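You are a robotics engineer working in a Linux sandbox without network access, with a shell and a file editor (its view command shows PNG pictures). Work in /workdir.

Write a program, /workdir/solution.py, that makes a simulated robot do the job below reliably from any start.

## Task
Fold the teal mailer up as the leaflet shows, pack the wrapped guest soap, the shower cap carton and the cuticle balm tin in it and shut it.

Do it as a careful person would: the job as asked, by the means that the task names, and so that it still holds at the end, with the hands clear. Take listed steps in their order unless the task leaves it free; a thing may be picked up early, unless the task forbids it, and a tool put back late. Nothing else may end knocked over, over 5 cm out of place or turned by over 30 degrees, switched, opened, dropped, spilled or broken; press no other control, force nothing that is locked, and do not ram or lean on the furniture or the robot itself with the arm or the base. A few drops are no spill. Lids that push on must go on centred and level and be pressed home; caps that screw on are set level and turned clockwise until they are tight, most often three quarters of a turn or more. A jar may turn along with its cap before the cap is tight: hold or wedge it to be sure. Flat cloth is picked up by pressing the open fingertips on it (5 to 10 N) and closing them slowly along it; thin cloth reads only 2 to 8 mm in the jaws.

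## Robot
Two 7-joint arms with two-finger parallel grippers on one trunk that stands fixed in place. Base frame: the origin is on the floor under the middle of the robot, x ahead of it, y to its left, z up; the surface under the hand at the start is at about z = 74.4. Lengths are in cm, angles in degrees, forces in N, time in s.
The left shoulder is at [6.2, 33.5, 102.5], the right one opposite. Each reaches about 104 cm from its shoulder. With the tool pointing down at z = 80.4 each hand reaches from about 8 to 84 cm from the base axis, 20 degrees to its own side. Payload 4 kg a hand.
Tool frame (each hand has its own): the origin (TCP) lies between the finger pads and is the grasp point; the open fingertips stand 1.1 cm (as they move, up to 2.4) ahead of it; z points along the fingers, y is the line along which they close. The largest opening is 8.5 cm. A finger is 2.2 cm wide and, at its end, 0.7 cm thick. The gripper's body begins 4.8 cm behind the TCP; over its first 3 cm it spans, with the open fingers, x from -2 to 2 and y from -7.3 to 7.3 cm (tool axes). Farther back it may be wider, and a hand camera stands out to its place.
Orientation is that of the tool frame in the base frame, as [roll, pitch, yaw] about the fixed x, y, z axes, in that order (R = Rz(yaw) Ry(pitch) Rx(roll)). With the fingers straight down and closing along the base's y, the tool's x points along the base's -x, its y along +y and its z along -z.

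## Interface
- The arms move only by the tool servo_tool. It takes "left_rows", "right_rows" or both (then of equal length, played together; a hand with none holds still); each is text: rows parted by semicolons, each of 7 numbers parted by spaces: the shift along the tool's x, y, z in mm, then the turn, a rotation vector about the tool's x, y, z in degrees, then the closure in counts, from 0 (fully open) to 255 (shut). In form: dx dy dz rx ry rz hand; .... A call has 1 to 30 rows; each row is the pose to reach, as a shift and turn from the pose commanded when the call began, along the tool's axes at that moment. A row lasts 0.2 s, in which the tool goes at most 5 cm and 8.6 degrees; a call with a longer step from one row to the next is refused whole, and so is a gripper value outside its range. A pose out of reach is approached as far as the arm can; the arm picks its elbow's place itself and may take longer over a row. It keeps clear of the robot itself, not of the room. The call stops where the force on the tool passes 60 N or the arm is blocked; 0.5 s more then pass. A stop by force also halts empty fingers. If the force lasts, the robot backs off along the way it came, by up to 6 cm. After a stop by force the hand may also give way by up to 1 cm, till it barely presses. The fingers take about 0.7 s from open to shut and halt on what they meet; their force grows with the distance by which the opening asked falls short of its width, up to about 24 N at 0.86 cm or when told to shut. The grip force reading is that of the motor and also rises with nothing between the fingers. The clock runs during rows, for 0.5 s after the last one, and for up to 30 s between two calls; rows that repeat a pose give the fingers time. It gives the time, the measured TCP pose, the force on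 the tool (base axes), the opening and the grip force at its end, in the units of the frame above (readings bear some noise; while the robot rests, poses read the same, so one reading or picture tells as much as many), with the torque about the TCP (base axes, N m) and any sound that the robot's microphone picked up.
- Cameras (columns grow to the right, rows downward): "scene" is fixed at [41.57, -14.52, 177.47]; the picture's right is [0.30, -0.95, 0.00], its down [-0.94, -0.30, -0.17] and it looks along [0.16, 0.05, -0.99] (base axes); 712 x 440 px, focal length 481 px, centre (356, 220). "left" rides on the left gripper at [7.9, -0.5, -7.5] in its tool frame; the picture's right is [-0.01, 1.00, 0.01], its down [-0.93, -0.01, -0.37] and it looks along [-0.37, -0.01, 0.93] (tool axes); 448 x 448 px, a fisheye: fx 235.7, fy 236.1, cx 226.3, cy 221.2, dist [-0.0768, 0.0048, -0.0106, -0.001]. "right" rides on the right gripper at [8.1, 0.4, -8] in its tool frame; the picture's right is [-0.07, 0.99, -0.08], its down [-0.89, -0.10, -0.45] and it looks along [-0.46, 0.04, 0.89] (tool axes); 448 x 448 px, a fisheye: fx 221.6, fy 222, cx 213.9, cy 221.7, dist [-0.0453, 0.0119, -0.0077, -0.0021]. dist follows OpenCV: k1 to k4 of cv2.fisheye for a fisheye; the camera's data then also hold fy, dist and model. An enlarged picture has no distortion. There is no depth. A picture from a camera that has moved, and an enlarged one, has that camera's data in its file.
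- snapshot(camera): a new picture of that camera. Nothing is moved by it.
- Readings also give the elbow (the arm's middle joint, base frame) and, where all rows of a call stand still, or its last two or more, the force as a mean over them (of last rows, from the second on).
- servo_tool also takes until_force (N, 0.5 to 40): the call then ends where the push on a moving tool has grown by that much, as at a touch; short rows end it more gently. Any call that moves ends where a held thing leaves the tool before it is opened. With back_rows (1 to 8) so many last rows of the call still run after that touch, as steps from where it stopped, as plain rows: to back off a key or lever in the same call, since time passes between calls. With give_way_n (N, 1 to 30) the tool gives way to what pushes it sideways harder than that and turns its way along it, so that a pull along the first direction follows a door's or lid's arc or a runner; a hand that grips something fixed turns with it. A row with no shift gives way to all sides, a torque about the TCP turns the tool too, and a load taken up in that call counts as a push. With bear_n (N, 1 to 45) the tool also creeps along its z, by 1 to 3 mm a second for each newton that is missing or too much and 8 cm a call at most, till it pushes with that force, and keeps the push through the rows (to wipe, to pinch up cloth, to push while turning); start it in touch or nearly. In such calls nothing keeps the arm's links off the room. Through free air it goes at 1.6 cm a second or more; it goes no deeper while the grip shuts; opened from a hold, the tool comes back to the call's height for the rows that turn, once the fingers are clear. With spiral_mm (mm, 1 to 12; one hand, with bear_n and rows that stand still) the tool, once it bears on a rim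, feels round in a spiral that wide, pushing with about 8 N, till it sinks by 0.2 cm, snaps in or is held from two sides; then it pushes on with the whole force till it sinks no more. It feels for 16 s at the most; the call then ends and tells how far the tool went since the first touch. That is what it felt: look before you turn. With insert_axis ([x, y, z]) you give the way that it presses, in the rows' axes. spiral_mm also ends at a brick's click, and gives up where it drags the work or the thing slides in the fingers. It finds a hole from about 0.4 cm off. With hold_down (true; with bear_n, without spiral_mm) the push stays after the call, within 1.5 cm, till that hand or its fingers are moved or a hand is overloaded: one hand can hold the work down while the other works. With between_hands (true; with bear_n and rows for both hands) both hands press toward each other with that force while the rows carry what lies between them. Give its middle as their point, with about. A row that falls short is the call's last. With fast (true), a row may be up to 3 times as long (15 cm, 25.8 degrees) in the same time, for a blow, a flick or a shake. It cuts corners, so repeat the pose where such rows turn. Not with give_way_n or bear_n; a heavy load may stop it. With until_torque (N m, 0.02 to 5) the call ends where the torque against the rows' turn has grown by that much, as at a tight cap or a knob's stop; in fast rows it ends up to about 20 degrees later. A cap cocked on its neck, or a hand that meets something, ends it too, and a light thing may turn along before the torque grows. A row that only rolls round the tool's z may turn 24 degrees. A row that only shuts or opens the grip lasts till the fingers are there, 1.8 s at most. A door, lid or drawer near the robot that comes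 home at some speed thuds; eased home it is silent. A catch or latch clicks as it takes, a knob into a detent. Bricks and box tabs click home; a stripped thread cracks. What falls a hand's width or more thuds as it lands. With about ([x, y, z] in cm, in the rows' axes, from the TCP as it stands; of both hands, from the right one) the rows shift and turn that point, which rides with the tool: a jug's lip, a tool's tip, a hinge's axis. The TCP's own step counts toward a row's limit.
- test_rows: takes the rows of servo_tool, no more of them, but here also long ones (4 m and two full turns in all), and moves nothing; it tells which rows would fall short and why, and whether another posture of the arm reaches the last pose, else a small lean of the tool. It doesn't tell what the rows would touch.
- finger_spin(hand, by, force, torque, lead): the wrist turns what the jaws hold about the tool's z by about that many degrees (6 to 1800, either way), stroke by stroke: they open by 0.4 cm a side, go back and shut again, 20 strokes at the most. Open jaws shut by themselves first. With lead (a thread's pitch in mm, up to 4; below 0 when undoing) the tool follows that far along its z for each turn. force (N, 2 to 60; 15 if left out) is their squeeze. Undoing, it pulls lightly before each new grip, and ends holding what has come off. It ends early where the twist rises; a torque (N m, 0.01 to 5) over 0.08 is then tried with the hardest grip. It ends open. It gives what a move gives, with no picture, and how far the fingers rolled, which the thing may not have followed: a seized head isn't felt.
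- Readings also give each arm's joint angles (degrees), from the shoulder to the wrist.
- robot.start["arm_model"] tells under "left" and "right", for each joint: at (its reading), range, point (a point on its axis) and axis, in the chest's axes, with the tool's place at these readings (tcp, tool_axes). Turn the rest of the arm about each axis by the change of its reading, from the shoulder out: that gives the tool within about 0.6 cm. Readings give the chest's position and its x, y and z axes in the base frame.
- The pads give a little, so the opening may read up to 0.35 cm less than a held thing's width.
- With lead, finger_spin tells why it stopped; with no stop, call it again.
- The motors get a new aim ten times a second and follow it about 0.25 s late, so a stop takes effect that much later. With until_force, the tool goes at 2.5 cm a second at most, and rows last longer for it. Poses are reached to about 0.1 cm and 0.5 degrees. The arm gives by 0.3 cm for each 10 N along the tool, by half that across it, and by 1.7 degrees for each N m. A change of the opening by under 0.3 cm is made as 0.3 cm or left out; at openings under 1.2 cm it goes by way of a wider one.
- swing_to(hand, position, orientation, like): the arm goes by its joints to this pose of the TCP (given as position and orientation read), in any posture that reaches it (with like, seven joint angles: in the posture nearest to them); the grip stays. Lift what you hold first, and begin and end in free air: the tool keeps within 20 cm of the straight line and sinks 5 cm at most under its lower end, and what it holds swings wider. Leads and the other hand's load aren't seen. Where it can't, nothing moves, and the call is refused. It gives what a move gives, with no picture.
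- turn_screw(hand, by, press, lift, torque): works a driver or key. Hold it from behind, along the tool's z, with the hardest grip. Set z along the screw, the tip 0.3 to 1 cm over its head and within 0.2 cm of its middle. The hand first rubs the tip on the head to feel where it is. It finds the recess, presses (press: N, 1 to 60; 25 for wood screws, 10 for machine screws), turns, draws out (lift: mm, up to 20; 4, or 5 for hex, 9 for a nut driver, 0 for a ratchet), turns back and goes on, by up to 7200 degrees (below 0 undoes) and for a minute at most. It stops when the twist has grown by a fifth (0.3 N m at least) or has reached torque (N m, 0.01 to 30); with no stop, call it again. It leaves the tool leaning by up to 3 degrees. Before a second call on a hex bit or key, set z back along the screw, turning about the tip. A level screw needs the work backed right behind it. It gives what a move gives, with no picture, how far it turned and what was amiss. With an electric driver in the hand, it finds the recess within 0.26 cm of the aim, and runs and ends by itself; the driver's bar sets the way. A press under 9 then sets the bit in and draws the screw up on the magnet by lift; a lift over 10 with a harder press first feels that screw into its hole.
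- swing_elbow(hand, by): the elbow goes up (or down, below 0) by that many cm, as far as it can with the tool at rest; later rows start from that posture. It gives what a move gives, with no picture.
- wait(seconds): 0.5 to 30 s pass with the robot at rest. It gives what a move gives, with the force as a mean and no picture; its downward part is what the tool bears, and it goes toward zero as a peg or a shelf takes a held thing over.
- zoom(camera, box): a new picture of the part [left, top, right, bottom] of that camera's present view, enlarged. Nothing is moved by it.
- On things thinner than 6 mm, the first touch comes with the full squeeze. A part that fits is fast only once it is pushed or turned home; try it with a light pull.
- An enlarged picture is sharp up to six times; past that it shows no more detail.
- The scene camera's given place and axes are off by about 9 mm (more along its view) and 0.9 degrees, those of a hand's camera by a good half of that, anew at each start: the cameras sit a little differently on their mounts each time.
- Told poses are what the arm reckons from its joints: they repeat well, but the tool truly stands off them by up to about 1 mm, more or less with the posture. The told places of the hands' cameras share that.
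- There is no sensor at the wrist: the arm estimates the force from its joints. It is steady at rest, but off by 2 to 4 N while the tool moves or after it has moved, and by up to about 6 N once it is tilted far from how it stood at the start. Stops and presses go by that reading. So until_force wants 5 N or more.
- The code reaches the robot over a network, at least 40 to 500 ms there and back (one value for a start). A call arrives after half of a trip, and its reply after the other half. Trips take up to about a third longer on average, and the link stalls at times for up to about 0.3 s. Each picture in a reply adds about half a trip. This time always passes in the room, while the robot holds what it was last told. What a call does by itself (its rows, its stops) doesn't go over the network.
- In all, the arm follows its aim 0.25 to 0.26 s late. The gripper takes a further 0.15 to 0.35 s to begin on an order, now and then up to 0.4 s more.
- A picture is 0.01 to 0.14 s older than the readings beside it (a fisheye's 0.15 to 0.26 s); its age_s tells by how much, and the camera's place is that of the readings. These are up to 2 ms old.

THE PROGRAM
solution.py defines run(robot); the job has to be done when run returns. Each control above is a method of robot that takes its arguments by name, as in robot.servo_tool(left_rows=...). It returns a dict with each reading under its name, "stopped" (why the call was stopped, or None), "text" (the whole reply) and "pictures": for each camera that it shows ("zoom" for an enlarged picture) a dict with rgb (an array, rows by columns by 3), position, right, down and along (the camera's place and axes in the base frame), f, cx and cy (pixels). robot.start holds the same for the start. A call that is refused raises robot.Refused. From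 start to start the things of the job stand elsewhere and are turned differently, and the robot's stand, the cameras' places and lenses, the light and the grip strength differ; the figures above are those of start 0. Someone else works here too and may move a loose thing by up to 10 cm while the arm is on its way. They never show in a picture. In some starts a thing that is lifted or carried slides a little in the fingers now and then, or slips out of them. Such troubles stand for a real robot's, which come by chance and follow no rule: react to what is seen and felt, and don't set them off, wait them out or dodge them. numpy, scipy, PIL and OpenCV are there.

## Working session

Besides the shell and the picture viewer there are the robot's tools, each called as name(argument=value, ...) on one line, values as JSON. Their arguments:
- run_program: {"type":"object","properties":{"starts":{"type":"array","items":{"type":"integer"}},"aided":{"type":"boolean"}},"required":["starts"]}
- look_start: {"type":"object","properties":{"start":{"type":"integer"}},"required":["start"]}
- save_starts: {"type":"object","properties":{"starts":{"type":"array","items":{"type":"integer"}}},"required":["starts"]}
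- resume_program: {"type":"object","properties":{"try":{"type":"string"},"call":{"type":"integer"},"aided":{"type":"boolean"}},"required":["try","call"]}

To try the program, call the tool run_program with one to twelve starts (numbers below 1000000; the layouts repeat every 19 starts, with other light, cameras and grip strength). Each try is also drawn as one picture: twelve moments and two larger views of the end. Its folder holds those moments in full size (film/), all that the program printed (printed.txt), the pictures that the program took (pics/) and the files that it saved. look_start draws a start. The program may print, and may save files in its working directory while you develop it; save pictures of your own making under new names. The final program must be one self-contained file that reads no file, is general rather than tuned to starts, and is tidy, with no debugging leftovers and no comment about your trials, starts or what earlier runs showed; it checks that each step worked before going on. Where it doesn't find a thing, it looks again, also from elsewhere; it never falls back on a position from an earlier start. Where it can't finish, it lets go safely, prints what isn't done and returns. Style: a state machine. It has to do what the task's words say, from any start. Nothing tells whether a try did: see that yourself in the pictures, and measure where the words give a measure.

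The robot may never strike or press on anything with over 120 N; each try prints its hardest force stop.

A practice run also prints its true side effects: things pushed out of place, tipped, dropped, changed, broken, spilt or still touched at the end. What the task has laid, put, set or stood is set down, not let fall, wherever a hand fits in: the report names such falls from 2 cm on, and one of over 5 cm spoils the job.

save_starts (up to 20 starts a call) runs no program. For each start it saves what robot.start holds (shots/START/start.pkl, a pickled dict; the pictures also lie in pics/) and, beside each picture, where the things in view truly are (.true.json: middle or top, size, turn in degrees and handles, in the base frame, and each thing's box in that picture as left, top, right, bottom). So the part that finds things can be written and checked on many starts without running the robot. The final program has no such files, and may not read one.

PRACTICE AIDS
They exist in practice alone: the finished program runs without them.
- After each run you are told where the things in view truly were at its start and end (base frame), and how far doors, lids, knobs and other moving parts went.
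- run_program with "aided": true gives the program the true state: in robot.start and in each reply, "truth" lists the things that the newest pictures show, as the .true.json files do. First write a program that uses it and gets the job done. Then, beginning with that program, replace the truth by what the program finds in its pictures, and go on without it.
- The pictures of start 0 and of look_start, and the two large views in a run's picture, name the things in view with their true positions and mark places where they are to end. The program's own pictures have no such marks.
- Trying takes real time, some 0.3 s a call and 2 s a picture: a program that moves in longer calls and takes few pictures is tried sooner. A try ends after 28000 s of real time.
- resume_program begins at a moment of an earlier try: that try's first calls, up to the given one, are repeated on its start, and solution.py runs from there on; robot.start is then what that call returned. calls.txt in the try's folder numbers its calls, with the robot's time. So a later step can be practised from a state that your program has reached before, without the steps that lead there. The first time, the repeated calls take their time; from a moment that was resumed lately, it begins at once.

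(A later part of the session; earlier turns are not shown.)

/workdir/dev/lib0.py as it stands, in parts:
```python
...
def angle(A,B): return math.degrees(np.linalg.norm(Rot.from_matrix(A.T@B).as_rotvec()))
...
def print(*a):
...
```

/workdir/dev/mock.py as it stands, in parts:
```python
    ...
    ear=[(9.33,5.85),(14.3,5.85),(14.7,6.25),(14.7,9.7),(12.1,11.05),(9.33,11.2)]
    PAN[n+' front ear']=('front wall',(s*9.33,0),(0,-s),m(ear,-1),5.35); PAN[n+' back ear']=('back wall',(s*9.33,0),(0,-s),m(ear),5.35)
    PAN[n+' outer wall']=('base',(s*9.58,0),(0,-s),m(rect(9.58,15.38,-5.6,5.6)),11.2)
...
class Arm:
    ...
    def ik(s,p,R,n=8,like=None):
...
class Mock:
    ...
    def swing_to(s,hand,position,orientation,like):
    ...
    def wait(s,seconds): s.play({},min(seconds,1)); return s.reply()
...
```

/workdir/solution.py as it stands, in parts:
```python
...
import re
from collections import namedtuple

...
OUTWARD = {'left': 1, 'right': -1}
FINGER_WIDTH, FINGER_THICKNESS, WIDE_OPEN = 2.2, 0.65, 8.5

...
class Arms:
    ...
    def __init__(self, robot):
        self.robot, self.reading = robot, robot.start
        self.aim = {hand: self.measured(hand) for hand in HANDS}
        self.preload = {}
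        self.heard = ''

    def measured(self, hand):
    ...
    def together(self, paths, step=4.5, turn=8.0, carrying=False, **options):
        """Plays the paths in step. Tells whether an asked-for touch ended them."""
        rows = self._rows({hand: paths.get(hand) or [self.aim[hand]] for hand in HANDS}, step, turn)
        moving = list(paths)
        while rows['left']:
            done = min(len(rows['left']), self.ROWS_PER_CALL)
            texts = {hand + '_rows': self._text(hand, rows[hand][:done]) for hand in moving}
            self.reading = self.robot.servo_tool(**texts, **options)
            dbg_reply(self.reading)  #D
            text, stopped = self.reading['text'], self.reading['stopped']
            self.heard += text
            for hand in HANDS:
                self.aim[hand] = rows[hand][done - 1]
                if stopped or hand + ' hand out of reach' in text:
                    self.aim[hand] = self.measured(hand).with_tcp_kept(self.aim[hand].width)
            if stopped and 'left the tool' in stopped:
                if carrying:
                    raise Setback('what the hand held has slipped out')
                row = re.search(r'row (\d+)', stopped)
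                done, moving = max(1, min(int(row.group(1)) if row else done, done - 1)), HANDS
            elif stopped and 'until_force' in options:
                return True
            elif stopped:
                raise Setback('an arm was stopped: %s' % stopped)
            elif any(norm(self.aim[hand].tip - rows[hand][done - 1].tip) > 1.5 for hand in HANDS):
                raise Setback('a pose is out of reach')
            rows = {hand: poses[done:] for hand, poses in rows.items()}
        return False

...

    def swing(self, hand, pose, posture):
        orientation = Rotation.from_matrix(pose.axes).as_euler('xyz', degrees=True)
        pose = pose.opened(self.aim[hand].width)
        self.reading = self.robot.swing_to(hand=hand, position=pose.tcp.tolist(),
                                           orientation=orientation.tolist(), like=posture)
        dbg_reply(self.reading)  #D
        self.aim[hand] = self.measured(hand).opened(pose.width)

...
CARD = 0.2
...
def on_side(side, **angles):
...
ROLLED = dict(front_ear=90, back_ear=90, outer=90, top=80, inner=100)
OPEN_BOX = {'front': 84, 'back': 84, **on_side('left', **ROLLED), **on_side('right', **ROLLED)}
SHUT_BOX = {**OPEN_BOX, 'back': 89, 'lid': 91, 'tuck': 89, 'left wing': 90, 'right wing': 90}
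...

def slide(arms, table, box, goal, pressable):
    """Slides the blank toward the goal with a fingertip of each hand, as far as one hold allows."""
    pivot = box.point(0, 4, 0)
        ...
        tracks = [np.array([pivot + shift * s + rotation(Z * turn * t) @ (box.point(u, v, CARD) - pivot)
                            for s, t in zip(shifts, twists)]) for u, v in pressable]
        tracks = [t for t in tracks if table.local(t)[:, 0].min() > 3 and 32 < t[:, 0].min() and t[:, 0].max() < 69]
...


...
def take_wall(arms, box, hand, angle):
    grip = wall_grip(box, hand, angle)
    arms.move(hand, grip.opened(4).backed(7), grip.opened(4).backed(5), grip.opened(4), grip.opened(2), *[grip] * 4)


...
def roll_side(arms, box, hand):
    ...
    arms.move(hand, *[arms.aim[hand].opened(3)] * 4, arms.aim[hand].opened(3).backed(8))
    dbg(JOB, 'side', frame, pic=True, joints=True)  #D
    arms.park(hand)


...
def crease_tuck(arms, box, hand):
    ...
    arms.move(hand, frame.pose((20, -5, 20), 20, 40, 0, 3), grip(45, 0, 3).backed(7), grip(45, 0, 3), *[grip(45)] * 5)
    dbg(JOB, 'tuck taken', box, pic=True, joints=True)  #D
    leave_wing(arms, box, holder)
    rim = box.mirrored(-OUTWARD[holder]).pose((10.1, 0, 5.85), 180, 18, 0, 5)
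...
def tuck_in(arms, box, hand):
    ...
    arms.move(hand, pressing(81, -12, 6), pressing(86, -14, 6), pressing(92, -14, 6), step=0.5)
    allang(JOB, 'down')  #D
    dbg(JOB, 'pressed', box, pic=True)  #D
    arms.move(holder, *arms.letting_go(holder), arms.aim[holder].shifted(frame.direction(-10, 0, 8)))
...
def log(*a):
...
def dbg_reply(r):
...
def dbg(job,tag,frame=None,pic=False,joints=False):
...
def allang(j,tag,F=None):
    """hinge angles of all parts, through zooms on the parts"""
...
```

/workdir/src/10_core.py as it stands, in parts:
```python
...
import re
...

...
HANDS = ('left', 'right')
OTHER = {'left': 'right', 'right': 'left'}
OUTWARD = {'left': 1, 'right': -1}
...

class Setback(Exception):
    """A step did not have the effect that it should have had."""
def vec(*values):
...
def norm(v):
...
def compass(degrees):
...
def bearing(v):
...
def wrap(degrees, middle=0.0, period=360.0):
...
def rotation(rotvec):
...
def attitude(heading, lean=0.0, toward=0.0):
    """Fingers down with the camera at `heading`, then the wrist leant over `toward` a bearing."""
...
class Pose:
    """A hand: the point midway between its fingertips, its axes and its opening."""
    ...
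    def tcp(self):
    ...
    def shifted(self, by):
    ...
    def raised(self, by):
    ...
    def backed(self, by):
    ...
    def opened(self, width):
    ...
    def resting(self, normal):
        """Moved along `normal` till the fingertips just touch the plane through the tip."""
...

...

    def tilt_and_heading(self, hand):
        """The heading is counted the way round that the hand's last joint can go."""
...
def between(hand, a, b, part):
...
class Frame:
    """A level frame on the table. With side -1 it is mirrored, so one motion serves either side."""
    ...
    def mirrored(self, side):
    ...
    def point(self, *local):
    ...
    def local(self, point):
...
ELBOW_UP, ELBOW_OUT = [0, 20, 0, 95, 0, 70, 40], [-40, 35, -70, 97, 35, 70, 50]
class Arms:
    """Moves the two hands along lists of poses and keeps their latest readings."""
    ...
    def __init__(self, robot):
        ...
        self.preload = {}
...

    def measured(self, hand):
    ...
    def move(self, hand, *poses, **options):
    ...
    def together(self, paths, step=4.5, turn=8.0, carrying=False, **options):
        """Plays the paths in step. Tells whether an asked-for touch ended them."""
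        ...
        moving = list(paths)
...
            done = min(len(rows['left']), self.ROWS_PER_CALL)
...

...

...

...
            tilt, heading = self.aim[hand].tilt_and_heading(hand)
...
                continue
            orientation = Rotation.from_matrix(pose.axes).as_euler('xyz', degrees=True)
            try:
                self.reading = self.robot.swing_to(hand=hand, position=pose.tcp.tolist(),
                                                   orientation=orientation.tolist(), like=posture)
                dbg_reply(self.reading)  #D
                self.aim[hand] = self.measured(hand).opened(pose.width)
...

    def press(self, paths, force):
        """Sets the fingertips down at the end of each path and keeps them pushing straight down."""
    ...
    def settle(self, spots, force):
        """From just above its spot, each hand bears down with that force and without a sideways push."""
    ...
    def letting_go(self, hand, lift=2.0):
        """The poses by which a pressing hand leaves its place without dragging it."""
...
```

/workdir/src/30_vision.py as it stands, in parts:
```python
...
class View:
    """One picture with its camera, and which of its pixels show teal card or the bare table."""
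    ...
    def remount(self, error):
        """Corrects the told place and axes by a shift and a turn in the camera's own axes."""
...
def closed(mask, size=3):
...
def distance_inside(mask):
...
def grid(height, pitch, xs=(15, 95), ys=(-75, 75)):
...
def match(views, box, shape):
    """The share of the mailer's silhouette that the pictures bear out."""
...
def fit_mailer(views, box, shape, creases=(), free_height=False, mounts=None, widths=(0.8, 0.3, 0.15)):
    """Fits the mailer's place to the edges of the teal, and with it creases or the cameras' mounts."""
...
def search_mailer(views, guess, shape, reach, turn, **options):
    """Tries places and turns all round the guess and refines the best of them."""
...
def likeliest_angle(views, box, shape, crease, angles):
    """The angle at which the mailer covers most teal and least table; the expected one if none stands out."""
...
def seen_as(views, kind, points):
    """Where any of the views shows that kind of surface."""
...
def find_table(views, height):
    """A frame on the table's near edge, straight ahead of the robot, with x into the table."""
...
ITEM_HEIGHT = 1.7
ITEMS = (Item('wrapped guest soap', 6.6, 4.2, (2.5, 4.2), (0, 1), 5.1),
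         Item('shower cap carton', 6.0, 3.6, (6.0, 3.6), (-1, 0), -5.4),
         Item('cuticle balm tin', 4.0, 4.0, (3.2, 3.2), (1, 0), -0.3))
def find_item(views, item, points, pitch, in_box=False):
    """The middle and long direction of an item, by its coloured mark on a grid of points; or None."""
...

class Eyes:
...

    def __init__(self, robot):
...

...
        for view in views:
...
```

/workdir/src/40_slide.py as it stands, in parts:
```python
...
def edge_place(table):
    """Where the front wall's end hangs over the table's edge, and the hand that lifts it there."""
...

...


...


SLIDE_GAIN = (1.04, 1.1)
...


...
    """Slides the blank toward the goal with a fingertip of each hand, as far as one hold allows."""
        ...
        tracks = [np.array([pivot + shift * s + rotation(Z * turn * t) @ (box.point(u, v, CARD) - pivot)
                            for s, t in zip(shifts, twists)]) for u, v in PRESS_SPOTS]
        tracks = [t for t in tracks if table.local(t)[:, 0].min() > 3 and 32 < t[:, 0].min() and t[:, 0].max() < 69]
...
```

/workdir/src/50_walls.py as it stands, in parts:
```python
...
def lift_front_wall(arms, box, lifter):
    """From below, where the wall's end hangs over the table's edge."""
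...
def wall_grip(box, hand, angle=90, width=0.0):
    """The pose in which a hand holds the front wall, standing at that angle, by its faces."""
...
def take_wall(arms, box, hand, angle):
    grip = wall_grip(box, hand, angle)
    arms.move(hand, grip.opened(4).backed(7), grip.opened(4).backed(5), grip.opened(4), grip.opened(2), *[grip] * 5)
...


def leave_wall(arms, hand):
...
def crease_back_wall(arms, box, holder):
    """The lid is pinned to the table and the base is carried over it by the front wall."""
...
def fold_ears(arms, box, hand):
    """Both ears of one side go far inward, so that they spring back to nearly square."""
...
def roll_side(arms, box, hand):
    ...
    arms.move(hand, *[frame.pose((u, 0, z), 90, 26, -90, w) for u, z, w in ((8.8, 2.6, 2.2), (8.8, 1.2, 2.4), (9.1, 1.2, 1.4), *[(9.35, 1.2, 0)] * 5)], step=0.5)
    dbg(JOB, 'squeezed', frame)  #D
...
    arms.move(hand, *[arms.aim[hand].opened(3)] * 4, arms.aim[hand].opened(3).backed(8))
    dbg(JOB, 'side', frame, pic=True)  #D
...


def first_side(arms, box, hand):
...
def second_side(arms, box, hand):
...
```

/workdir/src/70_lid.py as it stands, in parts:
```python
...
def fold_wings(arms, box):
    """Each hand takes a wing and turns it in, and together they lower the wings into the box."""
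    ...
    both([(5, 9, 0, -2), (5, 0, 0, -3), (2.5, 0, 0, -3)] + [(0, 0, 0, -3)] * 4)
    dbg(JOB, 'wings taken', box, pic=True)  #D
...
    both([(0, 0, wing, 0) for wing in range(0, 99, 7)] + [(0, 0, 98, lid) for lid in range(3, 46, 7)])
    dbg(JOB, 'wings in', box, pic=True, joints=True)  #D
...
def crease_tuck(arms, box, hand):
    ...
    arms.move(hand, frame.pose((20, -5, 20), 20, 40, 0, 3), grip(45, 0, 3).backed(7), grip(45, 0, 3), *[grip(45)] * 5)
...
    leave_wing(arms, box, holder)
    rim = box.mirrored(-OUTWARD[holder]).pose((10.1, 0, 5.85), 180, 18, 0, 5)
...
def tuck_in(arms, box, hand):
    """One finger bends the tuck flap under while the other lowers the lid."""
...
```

View /workdir/dev/v.png

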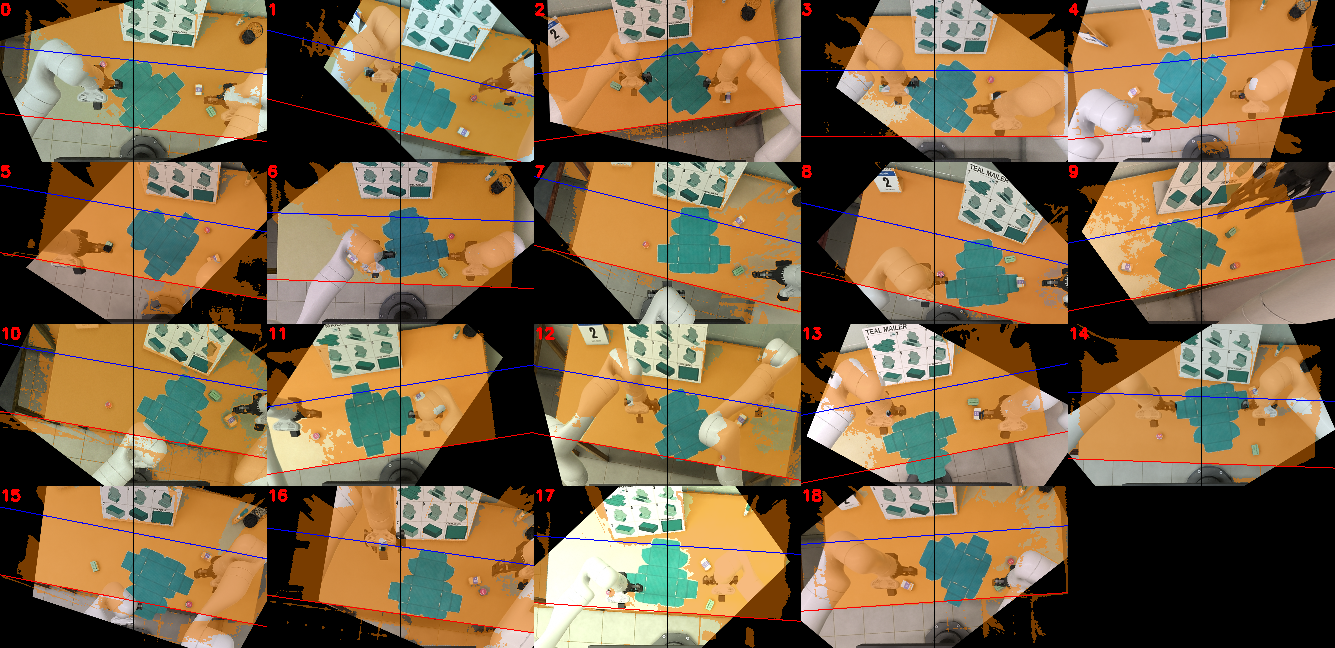

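```bash
cd /workdir && python3 - <<'E'
s=open('src/10_core.py').read()
i=s.index("    def swing(self, hand, pose, posture):"); j=s.index("    def press(self")
s=s[:i]+'''    def joints(self, hand):
        return vec(*self.reading[hand + '_joint angles'])

    def holds(self, hand):
        return self.aim[hand].width == 0 and self.width(hand) > self.empty[hand] + 0.07

    def park(self, *hands, posture=ELBOW_UP):
        """Takes hands aside, facing the work, and resets their arms, as elbows and wrists wander with use."""
        poses, paths = {}, {}
        for hand in hands:
            side, width = OUTWARD[hand], self.aim[hand].width
            poses[hand] = Pose((47, 29 * side, SURFACE + 25), attitude(-70 * side, 22, 90 * side), width)
            tilt, heading = self.aim[hand].tilt_and_heading(hand)
            heading += 0.5 * side * (self.joints(hand)[6] - posture[6])
            paths[hand] = [Pose(poses[hand].tip, rotation(tilt * 0.3) @ attitude(heading), width)]
        with suppress(Setback):
            self.together({hand: path for hand, path in paths.items() if norm(self.aim[hand].tip - path[0].tip) > 1})
        for hand, pose in poses.items():
            if np.abs(self.joints(hand) - posture).max() < 8 and norm(self.aim[hand].tip - pose.tip) < 1:
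                continue
            orientation = Rotation.from_matrix(pose.axes).as_euler('xyz', degrees=True)
            try:
                self.reading = self.robot.swing_to(hand=hand, position=pose.tcp.tolist(),
                                                   orientation=orientation.tolist(), like=posture)
                dbg_reply(self.reading)  #D
                self.aim[hand] = self.measured(hand).opened(pose.width)
            except self.robot.Refused:
                log('swing refused', sys.exc_info()[1])  #D
                self.move(hand, pose)

'''+s[j:]
s=s.replace("from collections import namedtuple","import sys  #D\nfrom collections import Counter, namedtuple\nfrom contextlib import suppress")
s=s.replace("FINGER_WIDTH, FINGER_THICKNESS, WIDE_OPEN = 2.2, 0.65, 8.5","FINGER_WIDTH, WIDE_OPEN, HAND_LENGTH = 2.2, 8.5, 33.4\nSHOULDER = {hand: np.array([6.2, 33.5 * OUTWARD[hand], 102.5]) for hand in HANDS}\nWRIST_REACH = (27.5, 70.0)\nSURFACE = 74.4")
s=s.replace("        self.heard = ''\n","        self.empty = dict.fromkeys(HANDS, 0.0)\n").replace("            self.heard += text\n","")
s=s.replace("        while rows['left']:","        while paths and rows['left']:")
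s=s.replace('''    def tilt_and_heading(self, hand):''','''    def in_reach(self, hand):
        return WRIST_REACH[0] < norm(self.backed(HAND_LENGTH).tip - SHOULDER[hand]) < WRIST_REACH[1]

    def tilt_and_heading(self, hand):''')
open('src/10_core.py','w').write(s)

s=open('src/30_vision.py').read()
s+='''

class Eyes:
    """Takes pictures and corrects them by what is known of the cameras' mounts."""

    def __init__(self, robot):
        self.robot, self.height = robot, SURFACE
        self.mounts = {camera: np.zeros(6) for camera in ('scene', *HANDS)}

    def look(self, *cameras):
        self.robot.wait(seconds=0.5)
        views = [View(camera, self.robot.snapshot(camera=camera)['pictures'][camera], self.height) for camera in cameras]
        for view in views:
            view.remount(self.mounts[view.camera])
        return views
'''
open('src/30_vision.py','w').write(s)

s=open('src/40_slide.py').read()
i=s.index("def work_place"); j=s.index("def slide(")
s=s[:i]+'''def work_place(table, ahead):
    """Square before the robot with the lid away from it, at least that far ahead."""
    return Frame((max(table.origin[0] + 9, ahead), 0, table.origin[2]), -90)


def is_at(box, goal, shift, turn):
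    return norm(box.origin - goal.origin) < shift and abs(wrap(box.yaw - goal.yaw)) < turn


SLIDE_GAIN = (1.04, 1.1)
PRESS_SPOTS = [(u, v) for u in (-18, -13, -7, 0, 7, 13, 18) for v in (-2.5, 2.5)] \\
    + [(u, v) for u in (-7, 0, 7) for v in (8.5, 14, 19, 24)]


'''+s[j:]
s=s.replace("def slide(arms, table, box, goal, pressable):","def slide(arms, table, box, goal):").replace("in pressable]","in PRESS_SPOTS]")
open('src/40_slide.py','w').write(s)

s=open('src/50_walls.py').read()
s=s.replace("grip.opened(2), *[grip] * 4)\n","grip.opened(2), *[grip] * 5)\n    if not arms.holds(hand):\n        raise Setback('the fingers missed the front wall')\n")
s=s.replace('''    dbg(JOB, 'squeezed', frame)  #D
''','''    dbg(JOB, 'squeezed', frame)  #D
    thickness = arms.width(hand) - arms.empty[hand]
''')
s=s.replace("    dbg(JOB, 'side', frame, pic=True, joints=True)  #D\n    arms.park(hand)\n","    dbg(JOB, 'side', frame, pic=True)  #D\n    if not 0.3 < thickness < 1.0:\n        raise Setback('the inner wall has not gone home')\n")
open('src/50_walls.py','w').write(s)

s=open('src/70_lid.py').read()
s=s.replace("    dbg(JOB, 'wings taken', box, pic=True)  #D\n","    dbg(JOB, 'wings taken', box, pic=True)  #D\n    if not all(map(arms.holds, HANDS)):\n        raise Setback('the fingers missed a wing')\n")
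s=s.replace("    dbg(JOB, 'tuck taken', box, pic=True, joints=True)  #D\n","    dbg(JOB, 'tuck taken', box, pic=True)  #D\n    if not arms.holds(hand):\n        raise Setback('the fingers missed the tuck flap')\n")
s=s.replace("    allang(JOB, 'down')  #D\n","")
open('src/70_lid.py','w').write(s)
E
cat > src/60_items.py <<'E'


# ----------------------------------------------------------------- the items

GRIP_HEIGHT, CARRY_HEIGHT = 0.45, 2.6


def hand_for(point):
    return 'left' if point[1] > 0 else 'right'


def reaching(hand, tip, heading, width):
    """Fingers down at that spot, leaning no more than the arm's reach asks for."""
    toward = bearing(SHOULDER[hand] - tip)
    for lean in sorted(range(-30, 46, 3), key=abs):
        pose = Pose(tip, attitude(heading, lean, toward), width)
        if pose.in_reach(hand):
            return pose
    raise Setback('an item lies out of reach')


def choose_grip(hand, item, place, obstacles):
    """The heading and opening that keep the fingers clear of other things and the wrist off its stop."""
    def cost(grip):
        heading, width = grip
        fingers = [place.origin + compass(heading + turn) * (width / 2 + 1.3) for turn in (-90, 90)]
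        room = min([norm((finger - middle)[:2]) - radius for finger in fingers for middle, radius in obstacles] + [1.5])
        twist = wrap(heading - bearing(place.origin - SHOULDER[hand]) + 25 * OUTWARD[hand])
        return abs(twist) / 60 + 5 * (abs(twist) > 125) + (width > item.width) * 3 - 2 * room

    if item.length == item.width:
        return min([(heading, item.width) for heading in range(0, 360, 15)], key=cost)
    return min([(place.yaw + 90 * k, item.length if k % 2 else item.width) for k in range(4)], key=cost)


def pick(arms, eyes, item, place, obstacles):
    """Looks from close by till the item is where it was last seen, then lifts it. Gives hand and heading."""
    hand, steady = hand_for(place.origin), False
    for attempt in range(7):
        heading, width = choose_grip(hand, item, place, obstacles)
        opening = min(width + 2.2, WIDE_OPEN)
        over = place.origin + (Z * 2.5 - compass(heading) * 4 if steady else Z * (9 + attempt) - compass(heading + 50 * attempt) * 6)
        arms.move(hand, reaching(hand, over, heading, WIDE_OPEN))
        x, y, z = place.origin
        found = find_item(eyes.look(hand), item, grid(z, 0.2, (x - 17, x + 17), (y - 17, y + 17)), 0.2)
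        dbg_item(item, found)  #D
        was_steady, steady = steady, found is not None
        if found is not None:
            moved, place = norm(found.origin - place.origin), found
            if was_steady and moved < 1.2:
                break
    else:
        raise Setback('the %s is not to be found from close by' % item.name)
    heading = heading if item.length == item.width else wrap(place.yaw, heading, 90)
    grip = reaching(hand, place.origin - Z * ITEM_HEIGHT, heading, opening)
    grip = grip.raised(max(GRIP_HEIGHT, grip.resting(Z).tip[2] - grip.tip[2] + 0.1))
    arms.move(hand, grip.raised(3.5), grip.raised(2.5))
    if arms.move(hand, grip, step=0.5, until_force=9):
        raise Setback('a finger came down on something beside the %s' % item.name)
    grip = grip.opened(width - 1.1)
    arms.move(hand, grip.opened(width + 1), grip.opened(width), *[grip] * 5)
    dbg(JOB, 'gripped')  #D
    arms.move(hand, grip.raised(CARRY_HEIGHT), step=1, carrying=True)
    check_load(arms, hand)
    return hand, heading


def check_load(arms, hand):
    if arms.width(hand) < arms.aim[hand].width + 0.25:
        raise Setback('the hand has come away empty')


def set_down(arms, hand, pose):
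    """Lowers what the hand holds till it lies, and opens the fingers a little."""
    check_load(arms, hand)
    arms.move(hand, pose, step=0.5, until_force=8, carrying=True)
    arms.move(hand, *[arms.aim[hand].opened(min(arms.width(hand) + 1.3, WIDE_OPEN))] * 4)


def put_aside(arms, hand, heading, spot):
    pose = reaching(hand, spot, heading, arms.aim[hand].width)
    sag = 3 * norm(pose.axes[2, :2] - arms.aim[hand].axes[2, :2])
    pose = pose.raised(arms.aim[hand].tip[2] - CARRY_HEIGHT - spot[2] + sag)
    arms.move(hand, pose.raised(CARRY_HEIGHT), step=3, carrying=True)
    set_down(arms, hand, pose)
    arms.move(hand, arms.aim[hand].backed(8))


def put_in_box(arms, hand, box, across):
    """Sets the item down near the middle of the box, the only place where the open hand fits in."""
    side, held = -OUTWARD[hand], arms.aim[hand]
    height = held.tip[2] - CARRY_HEIGHT - box.origin[2] + CARD + 3 * norm(held.axes[2, :2])

    def pose(u, v, z, heading=175):
        return box.mirrored(side).pose((u, v, z), heading + 90, width=held.width)

    arms.move(hand, pose(25, -4, height + CARRY_HEIGHT, 135), pose(16, -2, 8.5, 160), pose(across * side, -0.6, 8.5),
              pose(across * side, -0.6, 4.5), step=3, carrying=True)
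    set_down(arms, hand, pose(across * side, -0.6, height))
    dbg(JOB, 'set down', box)  #D
    arms.move(hand, arms.aim[hand].raised(2.6))


def push_along(arms, hand, box, item, start):
    """Shut fingers push an item from there toward its end of the box."""
    way, axes = np.sign(item.slot), arms.aim[hand].axes
    behind, end = start - way * (arms.aim[hand].width / 2 + 1.1), item.slot - way * (item.width / 2 + 0.65)
    arms.move(hand, *[Pose(box.point(behind, -0.6, 3.4), axes)] * 5)
    if not arms.move(hand, Pose(box.point(behind, -0.6, 0.7), axes), step=0.5, until_force=8):
        arms.move(hand, Pose(box.point(end, -0.6, 0.7), axes), step=0.6)
    arms.move(hand, Pose(box.point(0, -0.6, 4), axes), step=1.5)
    dbg(JOB, 'pushed', box)  #D


def intrusion(points, table, box):
    """How far points lie within the room that the blank and the hands need for the folding."""
    points, work = np.asarray(points)[..., :2], work_place(table, SIDES_AHEAD)
    stops = [frame.point(0, 4, 0)[:2] for frame in (box, edge_place(table)[0], work_place(table, BACK_AHEAD))]
    track = np.vstack([np.linspace(a, b, 8) for a, b in zip(stops, stops[1:])])
    swept = 28.5 - np.linalg.norm(points[..., None, :] - track, axis=-1).min(-1)
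    beside = np.minimum(42 - np.abs(points[..., 1]), 10 - np.abs(points[..., 0] - work.origin[0] + 4))
    return np.maximum(np.maximum(swept, beside), 0)


def spot_aside(views, table, box, place, others):
    """The nearest bare place on the table that is out of the way, or None."""
    hand, points = hand_for(place.origin), grid(table.origin[2], 1.0)

    def distance(point):
        return np.linalg.norm((points - point)[..., :2], axis=2)

    bare = (seen_as(views, 'table', points) + seen_as(views, 'teal', points) > 0.5) | (distance(place.origin) < 5.5)
    room = np.min([distance_inside(closed(np.uint8(bare)))] + [distance(other) - 4 for other in others], axis=0)
    depth = table.local(points)[..., 0]
    cost = distance(place.origin) + 5 * np.maximum(8 - room, 0) + 8 * intrusion(points - Y * 1.5 * OUTWARD[hand], table, box)
    cost[(room < 4) | (depth < 8) | (depth > 32) | (np.abs(distance(SHOULDER[hand]) - 48) > 18)
         | (np.abs(points[..., 1] * OUTWARD[hand] - 35) > 20)] = np.inf
    return points.reshape(-1, 3)[cost.argmin()] if np.isfinite(cost.min()) else None
E
cat > src/90_job.py <<'E'


# --------------------------------------------------------- the state machine

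BACK_AHEAD, SIDES_AHEAD, LID_AHEAD = 45, 51, 57


class Job:
    """Each state does one step, checks it and returns the next state. A setback repeats the state."""

    SETBACKS_PER_STATE, MOST_STEPS = 4, 70

    def __init__(self, robot):
        self.robot, self.arms, self.eyes = robot, Arms(robot), Eyes(robot)
        self.table = self.box = self.holder = None
        self.shape, self.packed, self.shifted = {}, [], Counter()

    def run(self):
        state, setbacks = self.survey, Counter()
        for _ in range(self.MOST_STEPS):
            log('==', state.__name__)  #D
            try:
                state = state()
            except (Setback, self.robot.Refused) as setback:
                print('%s: %s' % (state.__name__, setback))
                dbg(self, 'SETBACK %s' % setback, pic=True, joints=True)  #D
                setbacks[state.__name__] += 1
                self.back_off(self.free_hands())
                if setbacks[state.__name__] == self.SETBACKS_PER_STATE:
                    break
            if state is None:
                print('The mailer is folded, packed and shut.')
                return
        self.back_off(HANDS)
        print('Not done: %s.' % ', '.join(self.left_to_do()))

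    def left_to_do(self):
        folded = all(side + ' inner' in self.shape for side in HANDS)
        return ['folding the mailer up'] * (not folded) \
            + ['packing the ' + item.name for item in ITEMS if item not in self.packed] + ['shutting the mailer']

    # What the states share

    def free_hands(self):
        return [hand for hand in HANDS if hand != self.holder]

    def back_off(self, hands):
        """These hands set down or let go what they have, draw back along their fingers and park."""
        arms = self.arms
        for hand in hands:
            arms.preload.pop(hand, None)
            with suppress(Setback, self.robot.Refused):
                pose = arms.aim[hand]
                if 2 < pose.width < arms.width(hand) - 0.25:
                    set_down(arms, hand, pose.raised(self.eyes.height + GRIP_HEIGHT - pose.tip[2]))
            with suppress(Setback, self.robot.Refused):
                pose = arms.aim[hand].opened(2.5) if arms.holds(hand) else arms.aim[hand]
                if pose.tip[2] < self.eyes.height + 20:
                    arms.move(hand, *[pose] * 4, pose.backed(6).raised(1), pose.backed(6).raised(8))
        with suppress(Setback, self.robot.Refused):
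            arms.park(*hands)

    def observe(self, *creases, posture=ELBOW_UP):
        """Parks the free hands and brings the mailer's place and these creases' angles up to date."""
        self.arms.park(*self.free_hands(), posture=posture)
        views = self.eyes.look('scene', *self.free_hands())
        for crease in creases:
            self.shape[crease] = likeliest_angle(views, self.box, self.shape, crease, range(0, 121, 10))
        box, shape = fit_mailer(views, self.box, self.shape, creases)
        if match(views, box, shape) < 0.65 or not is_at(box, self.box, 1, 3):
            found = search_mailer(views, self.box, self.shape, 14, 40, creases=creases)
            box, shape = max((box, shape), fit_mailer(views, *found, creases), key=lambda fit: match(views, *fit))
        dbg_fit(self, views, box, shape, creases)  #D
        if match(views, box, shape) < 0.3:
            raise Setback('the mailer is not to be made out')
        self.box, self.shape = box, shape
        return views

    def find_items(self, views, items):
        """Where these items lie on the table. For one that doesn't show, the hands look from farther out."""
        points, places = grid(self.eyes.height + ITEM_HEIGHT, 0.4), {}
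        for ahead, across in ((None, None), (50, 42), (38, 24), (56, 20)):
            if ahead:
                self.arms.together({hand: [Pose((ahead, across * OUTWARD[hand], SURFACE + 28), attitude(0), WIDE_OPEN)]
                                    for hand in HANDS})
                views = self.eyes.look('scene', *HANDS)
                self.arms.park(*HANDS)
            for item in items:
                places[item] = places.get(item) or find_item(views, item, points, 0.4)
                dbg_item(item, places[item])  #D
            if all(places.values()):
                break
        return {item: place for item, place in places.items() if place}

    def take_over(self, hand):
        """This hand takes the front wall, and the one that held it lets go."""
        take_wall(self.arms, self.box, hand, self.shape['front'])
        if self.holder:
            leave_wall(self.arms, self.holder)
            self.arms.park(self.holder)
        self.holder = hand

    def drag(self, ahead, wall):
        """The holder draws the mailer to a work place and sets the front wall to that angle."""
        self.box, self.shape['front'] = work_place(self.table, ahead), wall
        grip = wall_grip(self.box, self.holder, wall)
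        self.arms.move(self.holder, grip.raised(0.15), grip, step=2.5)
        self.check_hold()

    def check_hold(self):
        if not self.arms.holds(self.holder):
            self.holder = None
            raise Setback('the front wall has slipped out of the fingers')

    # The states

    def survey(self):
        """Finds the blank and the table, feels the table's height and calibrates the cameras on the blank."""
        arms, eyes = self.arms, self.eyes
        arms.park(*HANDS)
        views = eyes.look('scene', *HANDS)
        box, _ = search_mailer(views, Frame((54, 0, SURFACE), 0), {}, 36, 180, free_height=True)
        x, y = np.clip(box.point(0, 6, 0)[:2], (44, -18), (54, 18)) if match(views, box, {}) > 0.25 else (50, 0)
        for heading, across in ((-90, 21), (45, 15)):
            arms.together({hand: [Pose((x, y + across * OUTWARD[hand], SURFACE + 27), attitude(heading * OUTWARD[hand]))]
                           for hand in HANDS})
            views += eyes.look(*HANDS)
        arms.empty = {hand: arms.width(hand) for hand in HANDS}
        box, _ = search_mailer(views, Frame((54, 0, SURFACE), 0), {}, 36, 180, free_height=True)
        box, _ = fit_mailer(views, box, {}, free_height=True, mounts=eyes.mounts, widths=(2, 0.8, 0.3))
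        log('seen T', box.origin, match(views, box, {}), arms.empty)  #D
        if match(views, box, {}) < 0.5:
            raise Setback('the flat mailer is not in sight')
        table = find_table(views, box.origin[2])
        spot = min((box.point(u, v, CARD) for u, v in PRESS_SPOTS if abs(u) < 8), key=lambda p: norm(p - table.point(17, y, 0)))
        hand = hand_for(spot)
        arms.park(OTHER[hand], posture=ELBOW_OUT)
        touch = Pose(spot, attitude(0))
        arms.move(hand, touch.raised(2.5))
        if not arms.move(hand, touch.raised(-2.5), step=0.2, until_force=7):
            raise Setback('the fingers did not meet the table')
        arms.move(hand, arms.aim[hand].raised(0.6))
        arms.settle({hand: arms.aim[hand].raised(-0.6)}, 8)
        eyes.height = arms.measured(hand).tip[2] - CARD
        arms.move(hand, *arms.letting_go(hand, 8))
        self.box, _ = fit_mailer(views, Frame((*box.origin[:2], eyes.height), box.yaw), {},
                                 mounts=eyes.mounts, widths=(2, 0.8, 0.3, 0.15))
        self.table = find_table(views, eyes.height)
        log('T %.2f' % eyes.height, self.table.origin, self.table.yaw, eyes.mounts)  #D
        dbg_fit(self, views, self.box, {}, ())  #D
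        return self.make_room

    def make_room(self):
        """Puts aside one item that lies where the folding needs room, or that crowds another."""
        views = self.observe()
        places = self.find_items(views, ITEMS)
        for item, place in sorted(places.items(), key=lambda entry: -abs(entry[1].origin[1])):
            others = {other: there for other, there in places.items() if other != item}
            crowded = any(norm(there.origin - place.origin) < 8 for there in others.values())
            if self.shifted[item] < 3 and (crowded or intrusion(place.origin, self.table, self.box) > 0.5):
                spot = spot_aside(views, self.table, self.box, place, [there.origin for there in others.values()])
                log('aside', item.name, spot)  #D
                if spot is not None and norm((spot - place.origin)[:2]) > 2:
                    self.shifted[item] += 1
                    put_aside(self.arms, *pick(self.arms, self.eyes, item, place, footprints(others)), spot)
                    return self.make_room
        return self.slide_to_edge

    def slide_to_edge(self):
        self.observe(posture=ELBOW_OUT)
        goal, _ = edge_place(self.table)
        if is_at(self.box, goal, 1.5, 6):
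            return self.raise_front_wall
        slide(self.arms, self.table, self.box, goal)
        self.arms.park(*HANDS, posture=ELBOW_OUT)
        self.box, _ = search_mailer(self.eyes.look('scene', *HANDS), goal, self.shape, 30, 180)
        return self.slide_to_edge

    def raise_front_wall(self):
        goal, lifter = edge_place(self.table)
        lift_front_wall(self.arms, self.box, lifter)
        self.shape['front'] = 68
        self.observe('front')
        return self.raise_back_wall if self.shape['front'] > 45 else self.slide_to_edge

    def raise_back_wall(self):
        if not self.holder:
            self.take_over(edge_place(self.table)[1])
        self.drag(BACK_AHEAD, 70)
        crease_back_wall(self.arms, self.box, self.holder)
        self.check_hold()
        self.shape['back'] = 55
        self.drag(SIDES_AHEAD, 85)
        self.observe('back')
        if self.shape['back'] < 30:
            raise Setback('the back wall has not stayed up')
        self.take_over(OTHER[self.holder])
        return self.turn_ears_in

    def turn_ears_in(self):
        hand = OTHER[self.holder]
        self.drag(SIDES_AHEAD, 90)
        fold_ears(self.arms, self.box, hand)
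        self.check_hold()
        ears = on_side(hand, front_ear=88, back_ear=88)
        self.shape.update(ears)
        views = self.observe('back')
        if any(likeliest_angle(views, self.box, self.shape, ear, (0, 30, 60, 88)) < 60 for ear in ears):
            raise Setback('an ear has not stayed in')
        if self.holder + ' back ear' in self.shape:
            return self.roll_first_side
        self.take_over(hand)
        return self.turn_ears_in

    def roll_first_side(self):
        hand = OTHER[self.holder]
        first_side(self.arms, self.box, hand)
        self.shape.update(on_side(hand, **ROLLED), back=88)
        self.observe()
        return self.roll_second_side

    def roll_second_side(self):
        hand, self.holder = self.holder, OTHER[self.holder]
        second_side(self.arms, self.box, hand)
        self.shape = dict(OPEN_BOX)
        self.arms.park(hand)
        return self.square_up

    def square_up(self):
        """Stands the open box where both hands reach its lid."""
        if not self.holder:
            self.observe()
            self.take_over(hand_for(self.box.origin))
        self.drag(LID_AHEAD, OPEN_BOX['front'])
        leave_wall(self.arms, self.holder)
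        self.holder = None
        return self.pack

    def pack(self):
        """Packs one more item and looks into the box for what it holds."""
        missing = [item for item in ITEMS if item not in self.packed]
        if not missing:
            return self.fold_lid
        places = self.find_items(self.observe(), missing)
        if not places:
            raise Setback('the %s is nowhere to be seen' % missing[0].name)
        item = next(iter(places))
        place = places.pop(item)
        hand, _ = pick(self.arms, self.eyes, item, place, footprints(places))
        put_in_box(self.arms, hand, self.box, 0)
        if abs(item.slot) > 2:
            push_along(self.arms, hand, self.box, item, 0)
        self.arms.move(hand, Pose(self.box.point(0, -0.6, 9), self.arms.aim[hand].axes, self.arms.aim[hand].width), Pose(self.box.point(0, 0, 14), self.arms.aim[hand].axes, 5))
        views, (x, y, z) = self.eyes.look(hand), self.box.point(0, 0, CARD + ITEM_HEIGHT)
        found = find_item(views, item, grid(z, 0.2, (x - 9, x + 9), (y - 11, y + 11)), 0.2, in_box=True)
        dbg_item(item, found)  #D
        if not found:
            raise Setback('the %s does not show in the box' % item.name)
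        self.packed.append(item)
        return self.pack

    def fold_lid(self):
        self.observe(posture=ELBOW_OUT)
        if not is_at(self.box, work_place(self.table, LID_AHEAD), 1.5, 4):
            return self.square_up
        fold_wings(self.arms, self.box)
        crease_tuck(self.arms, self.box, 'right')
        tuck_in(self.arms, self.box, 'right')
        self.shape = dict(SHUT_BOX)
        self.observe('lid', 'tuck')
        return None


def footprints(places):
    """Circles that cover these items."""
    return [(place.point(end * (item.length - item.width) / 2, 0, 0), item.width * 0.62)
            for item, place in places.items() for end in (-1, 1)]


def run(robot):
    robot = dbg_begin(robot)  #D
    job = Job(robot)
    globals()['JOB'] = job  #D
    job.run()
E
cat > /tmp/k.py <<'E'
import sys,pickle; sys.path[:0]=['/workdir','/workdir/dev']
from solution import *
import mock
st=pickle.load(open('shots/17/start.pkl','rb'))
a=mock.Arm(st['arm_model']['left'],np.array(st['chest position']))
for like in ([0,20,0,95,0,70,40],[-40,35,-70,97,35,70,50]):
    p0=Pose((46,34,98),attitude(-45)); p1=Pose((47,29,99.4),attitude(-70,22,90))
    a.q=np.radians(like); a.ik(p0.tcp,p0.axes,60,np.radians(like)); print(np.degrees(a.q),a.pts[3])
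    for f in np.linspace(0,1,30): p=between('left',p0,p1,f); a.ik(p.tcp,p.axes)
    print(np.degrees(a.q),a.pts[3])
E
cp solution.py /tmp/old_solution.py; python3 /tmp/k.py
```

```text
[-2.  15.  -0.5 97.   0.1 68.  46.5] [ 16.8  33.9 143.1]
[-17.2  18.2  -7.1  94.8 -20.4  72.4  87.5] [ 18.3  37.4 142.5]
[-43.7  26.2 -61.4  95.6  23.9  72.7  22.5] [ 18.4  46.1 140.5]
[-56.8  38.2 -76.6  93.4  16.7  70.7  50.9] [ 19.1  54.9 135.9]
```

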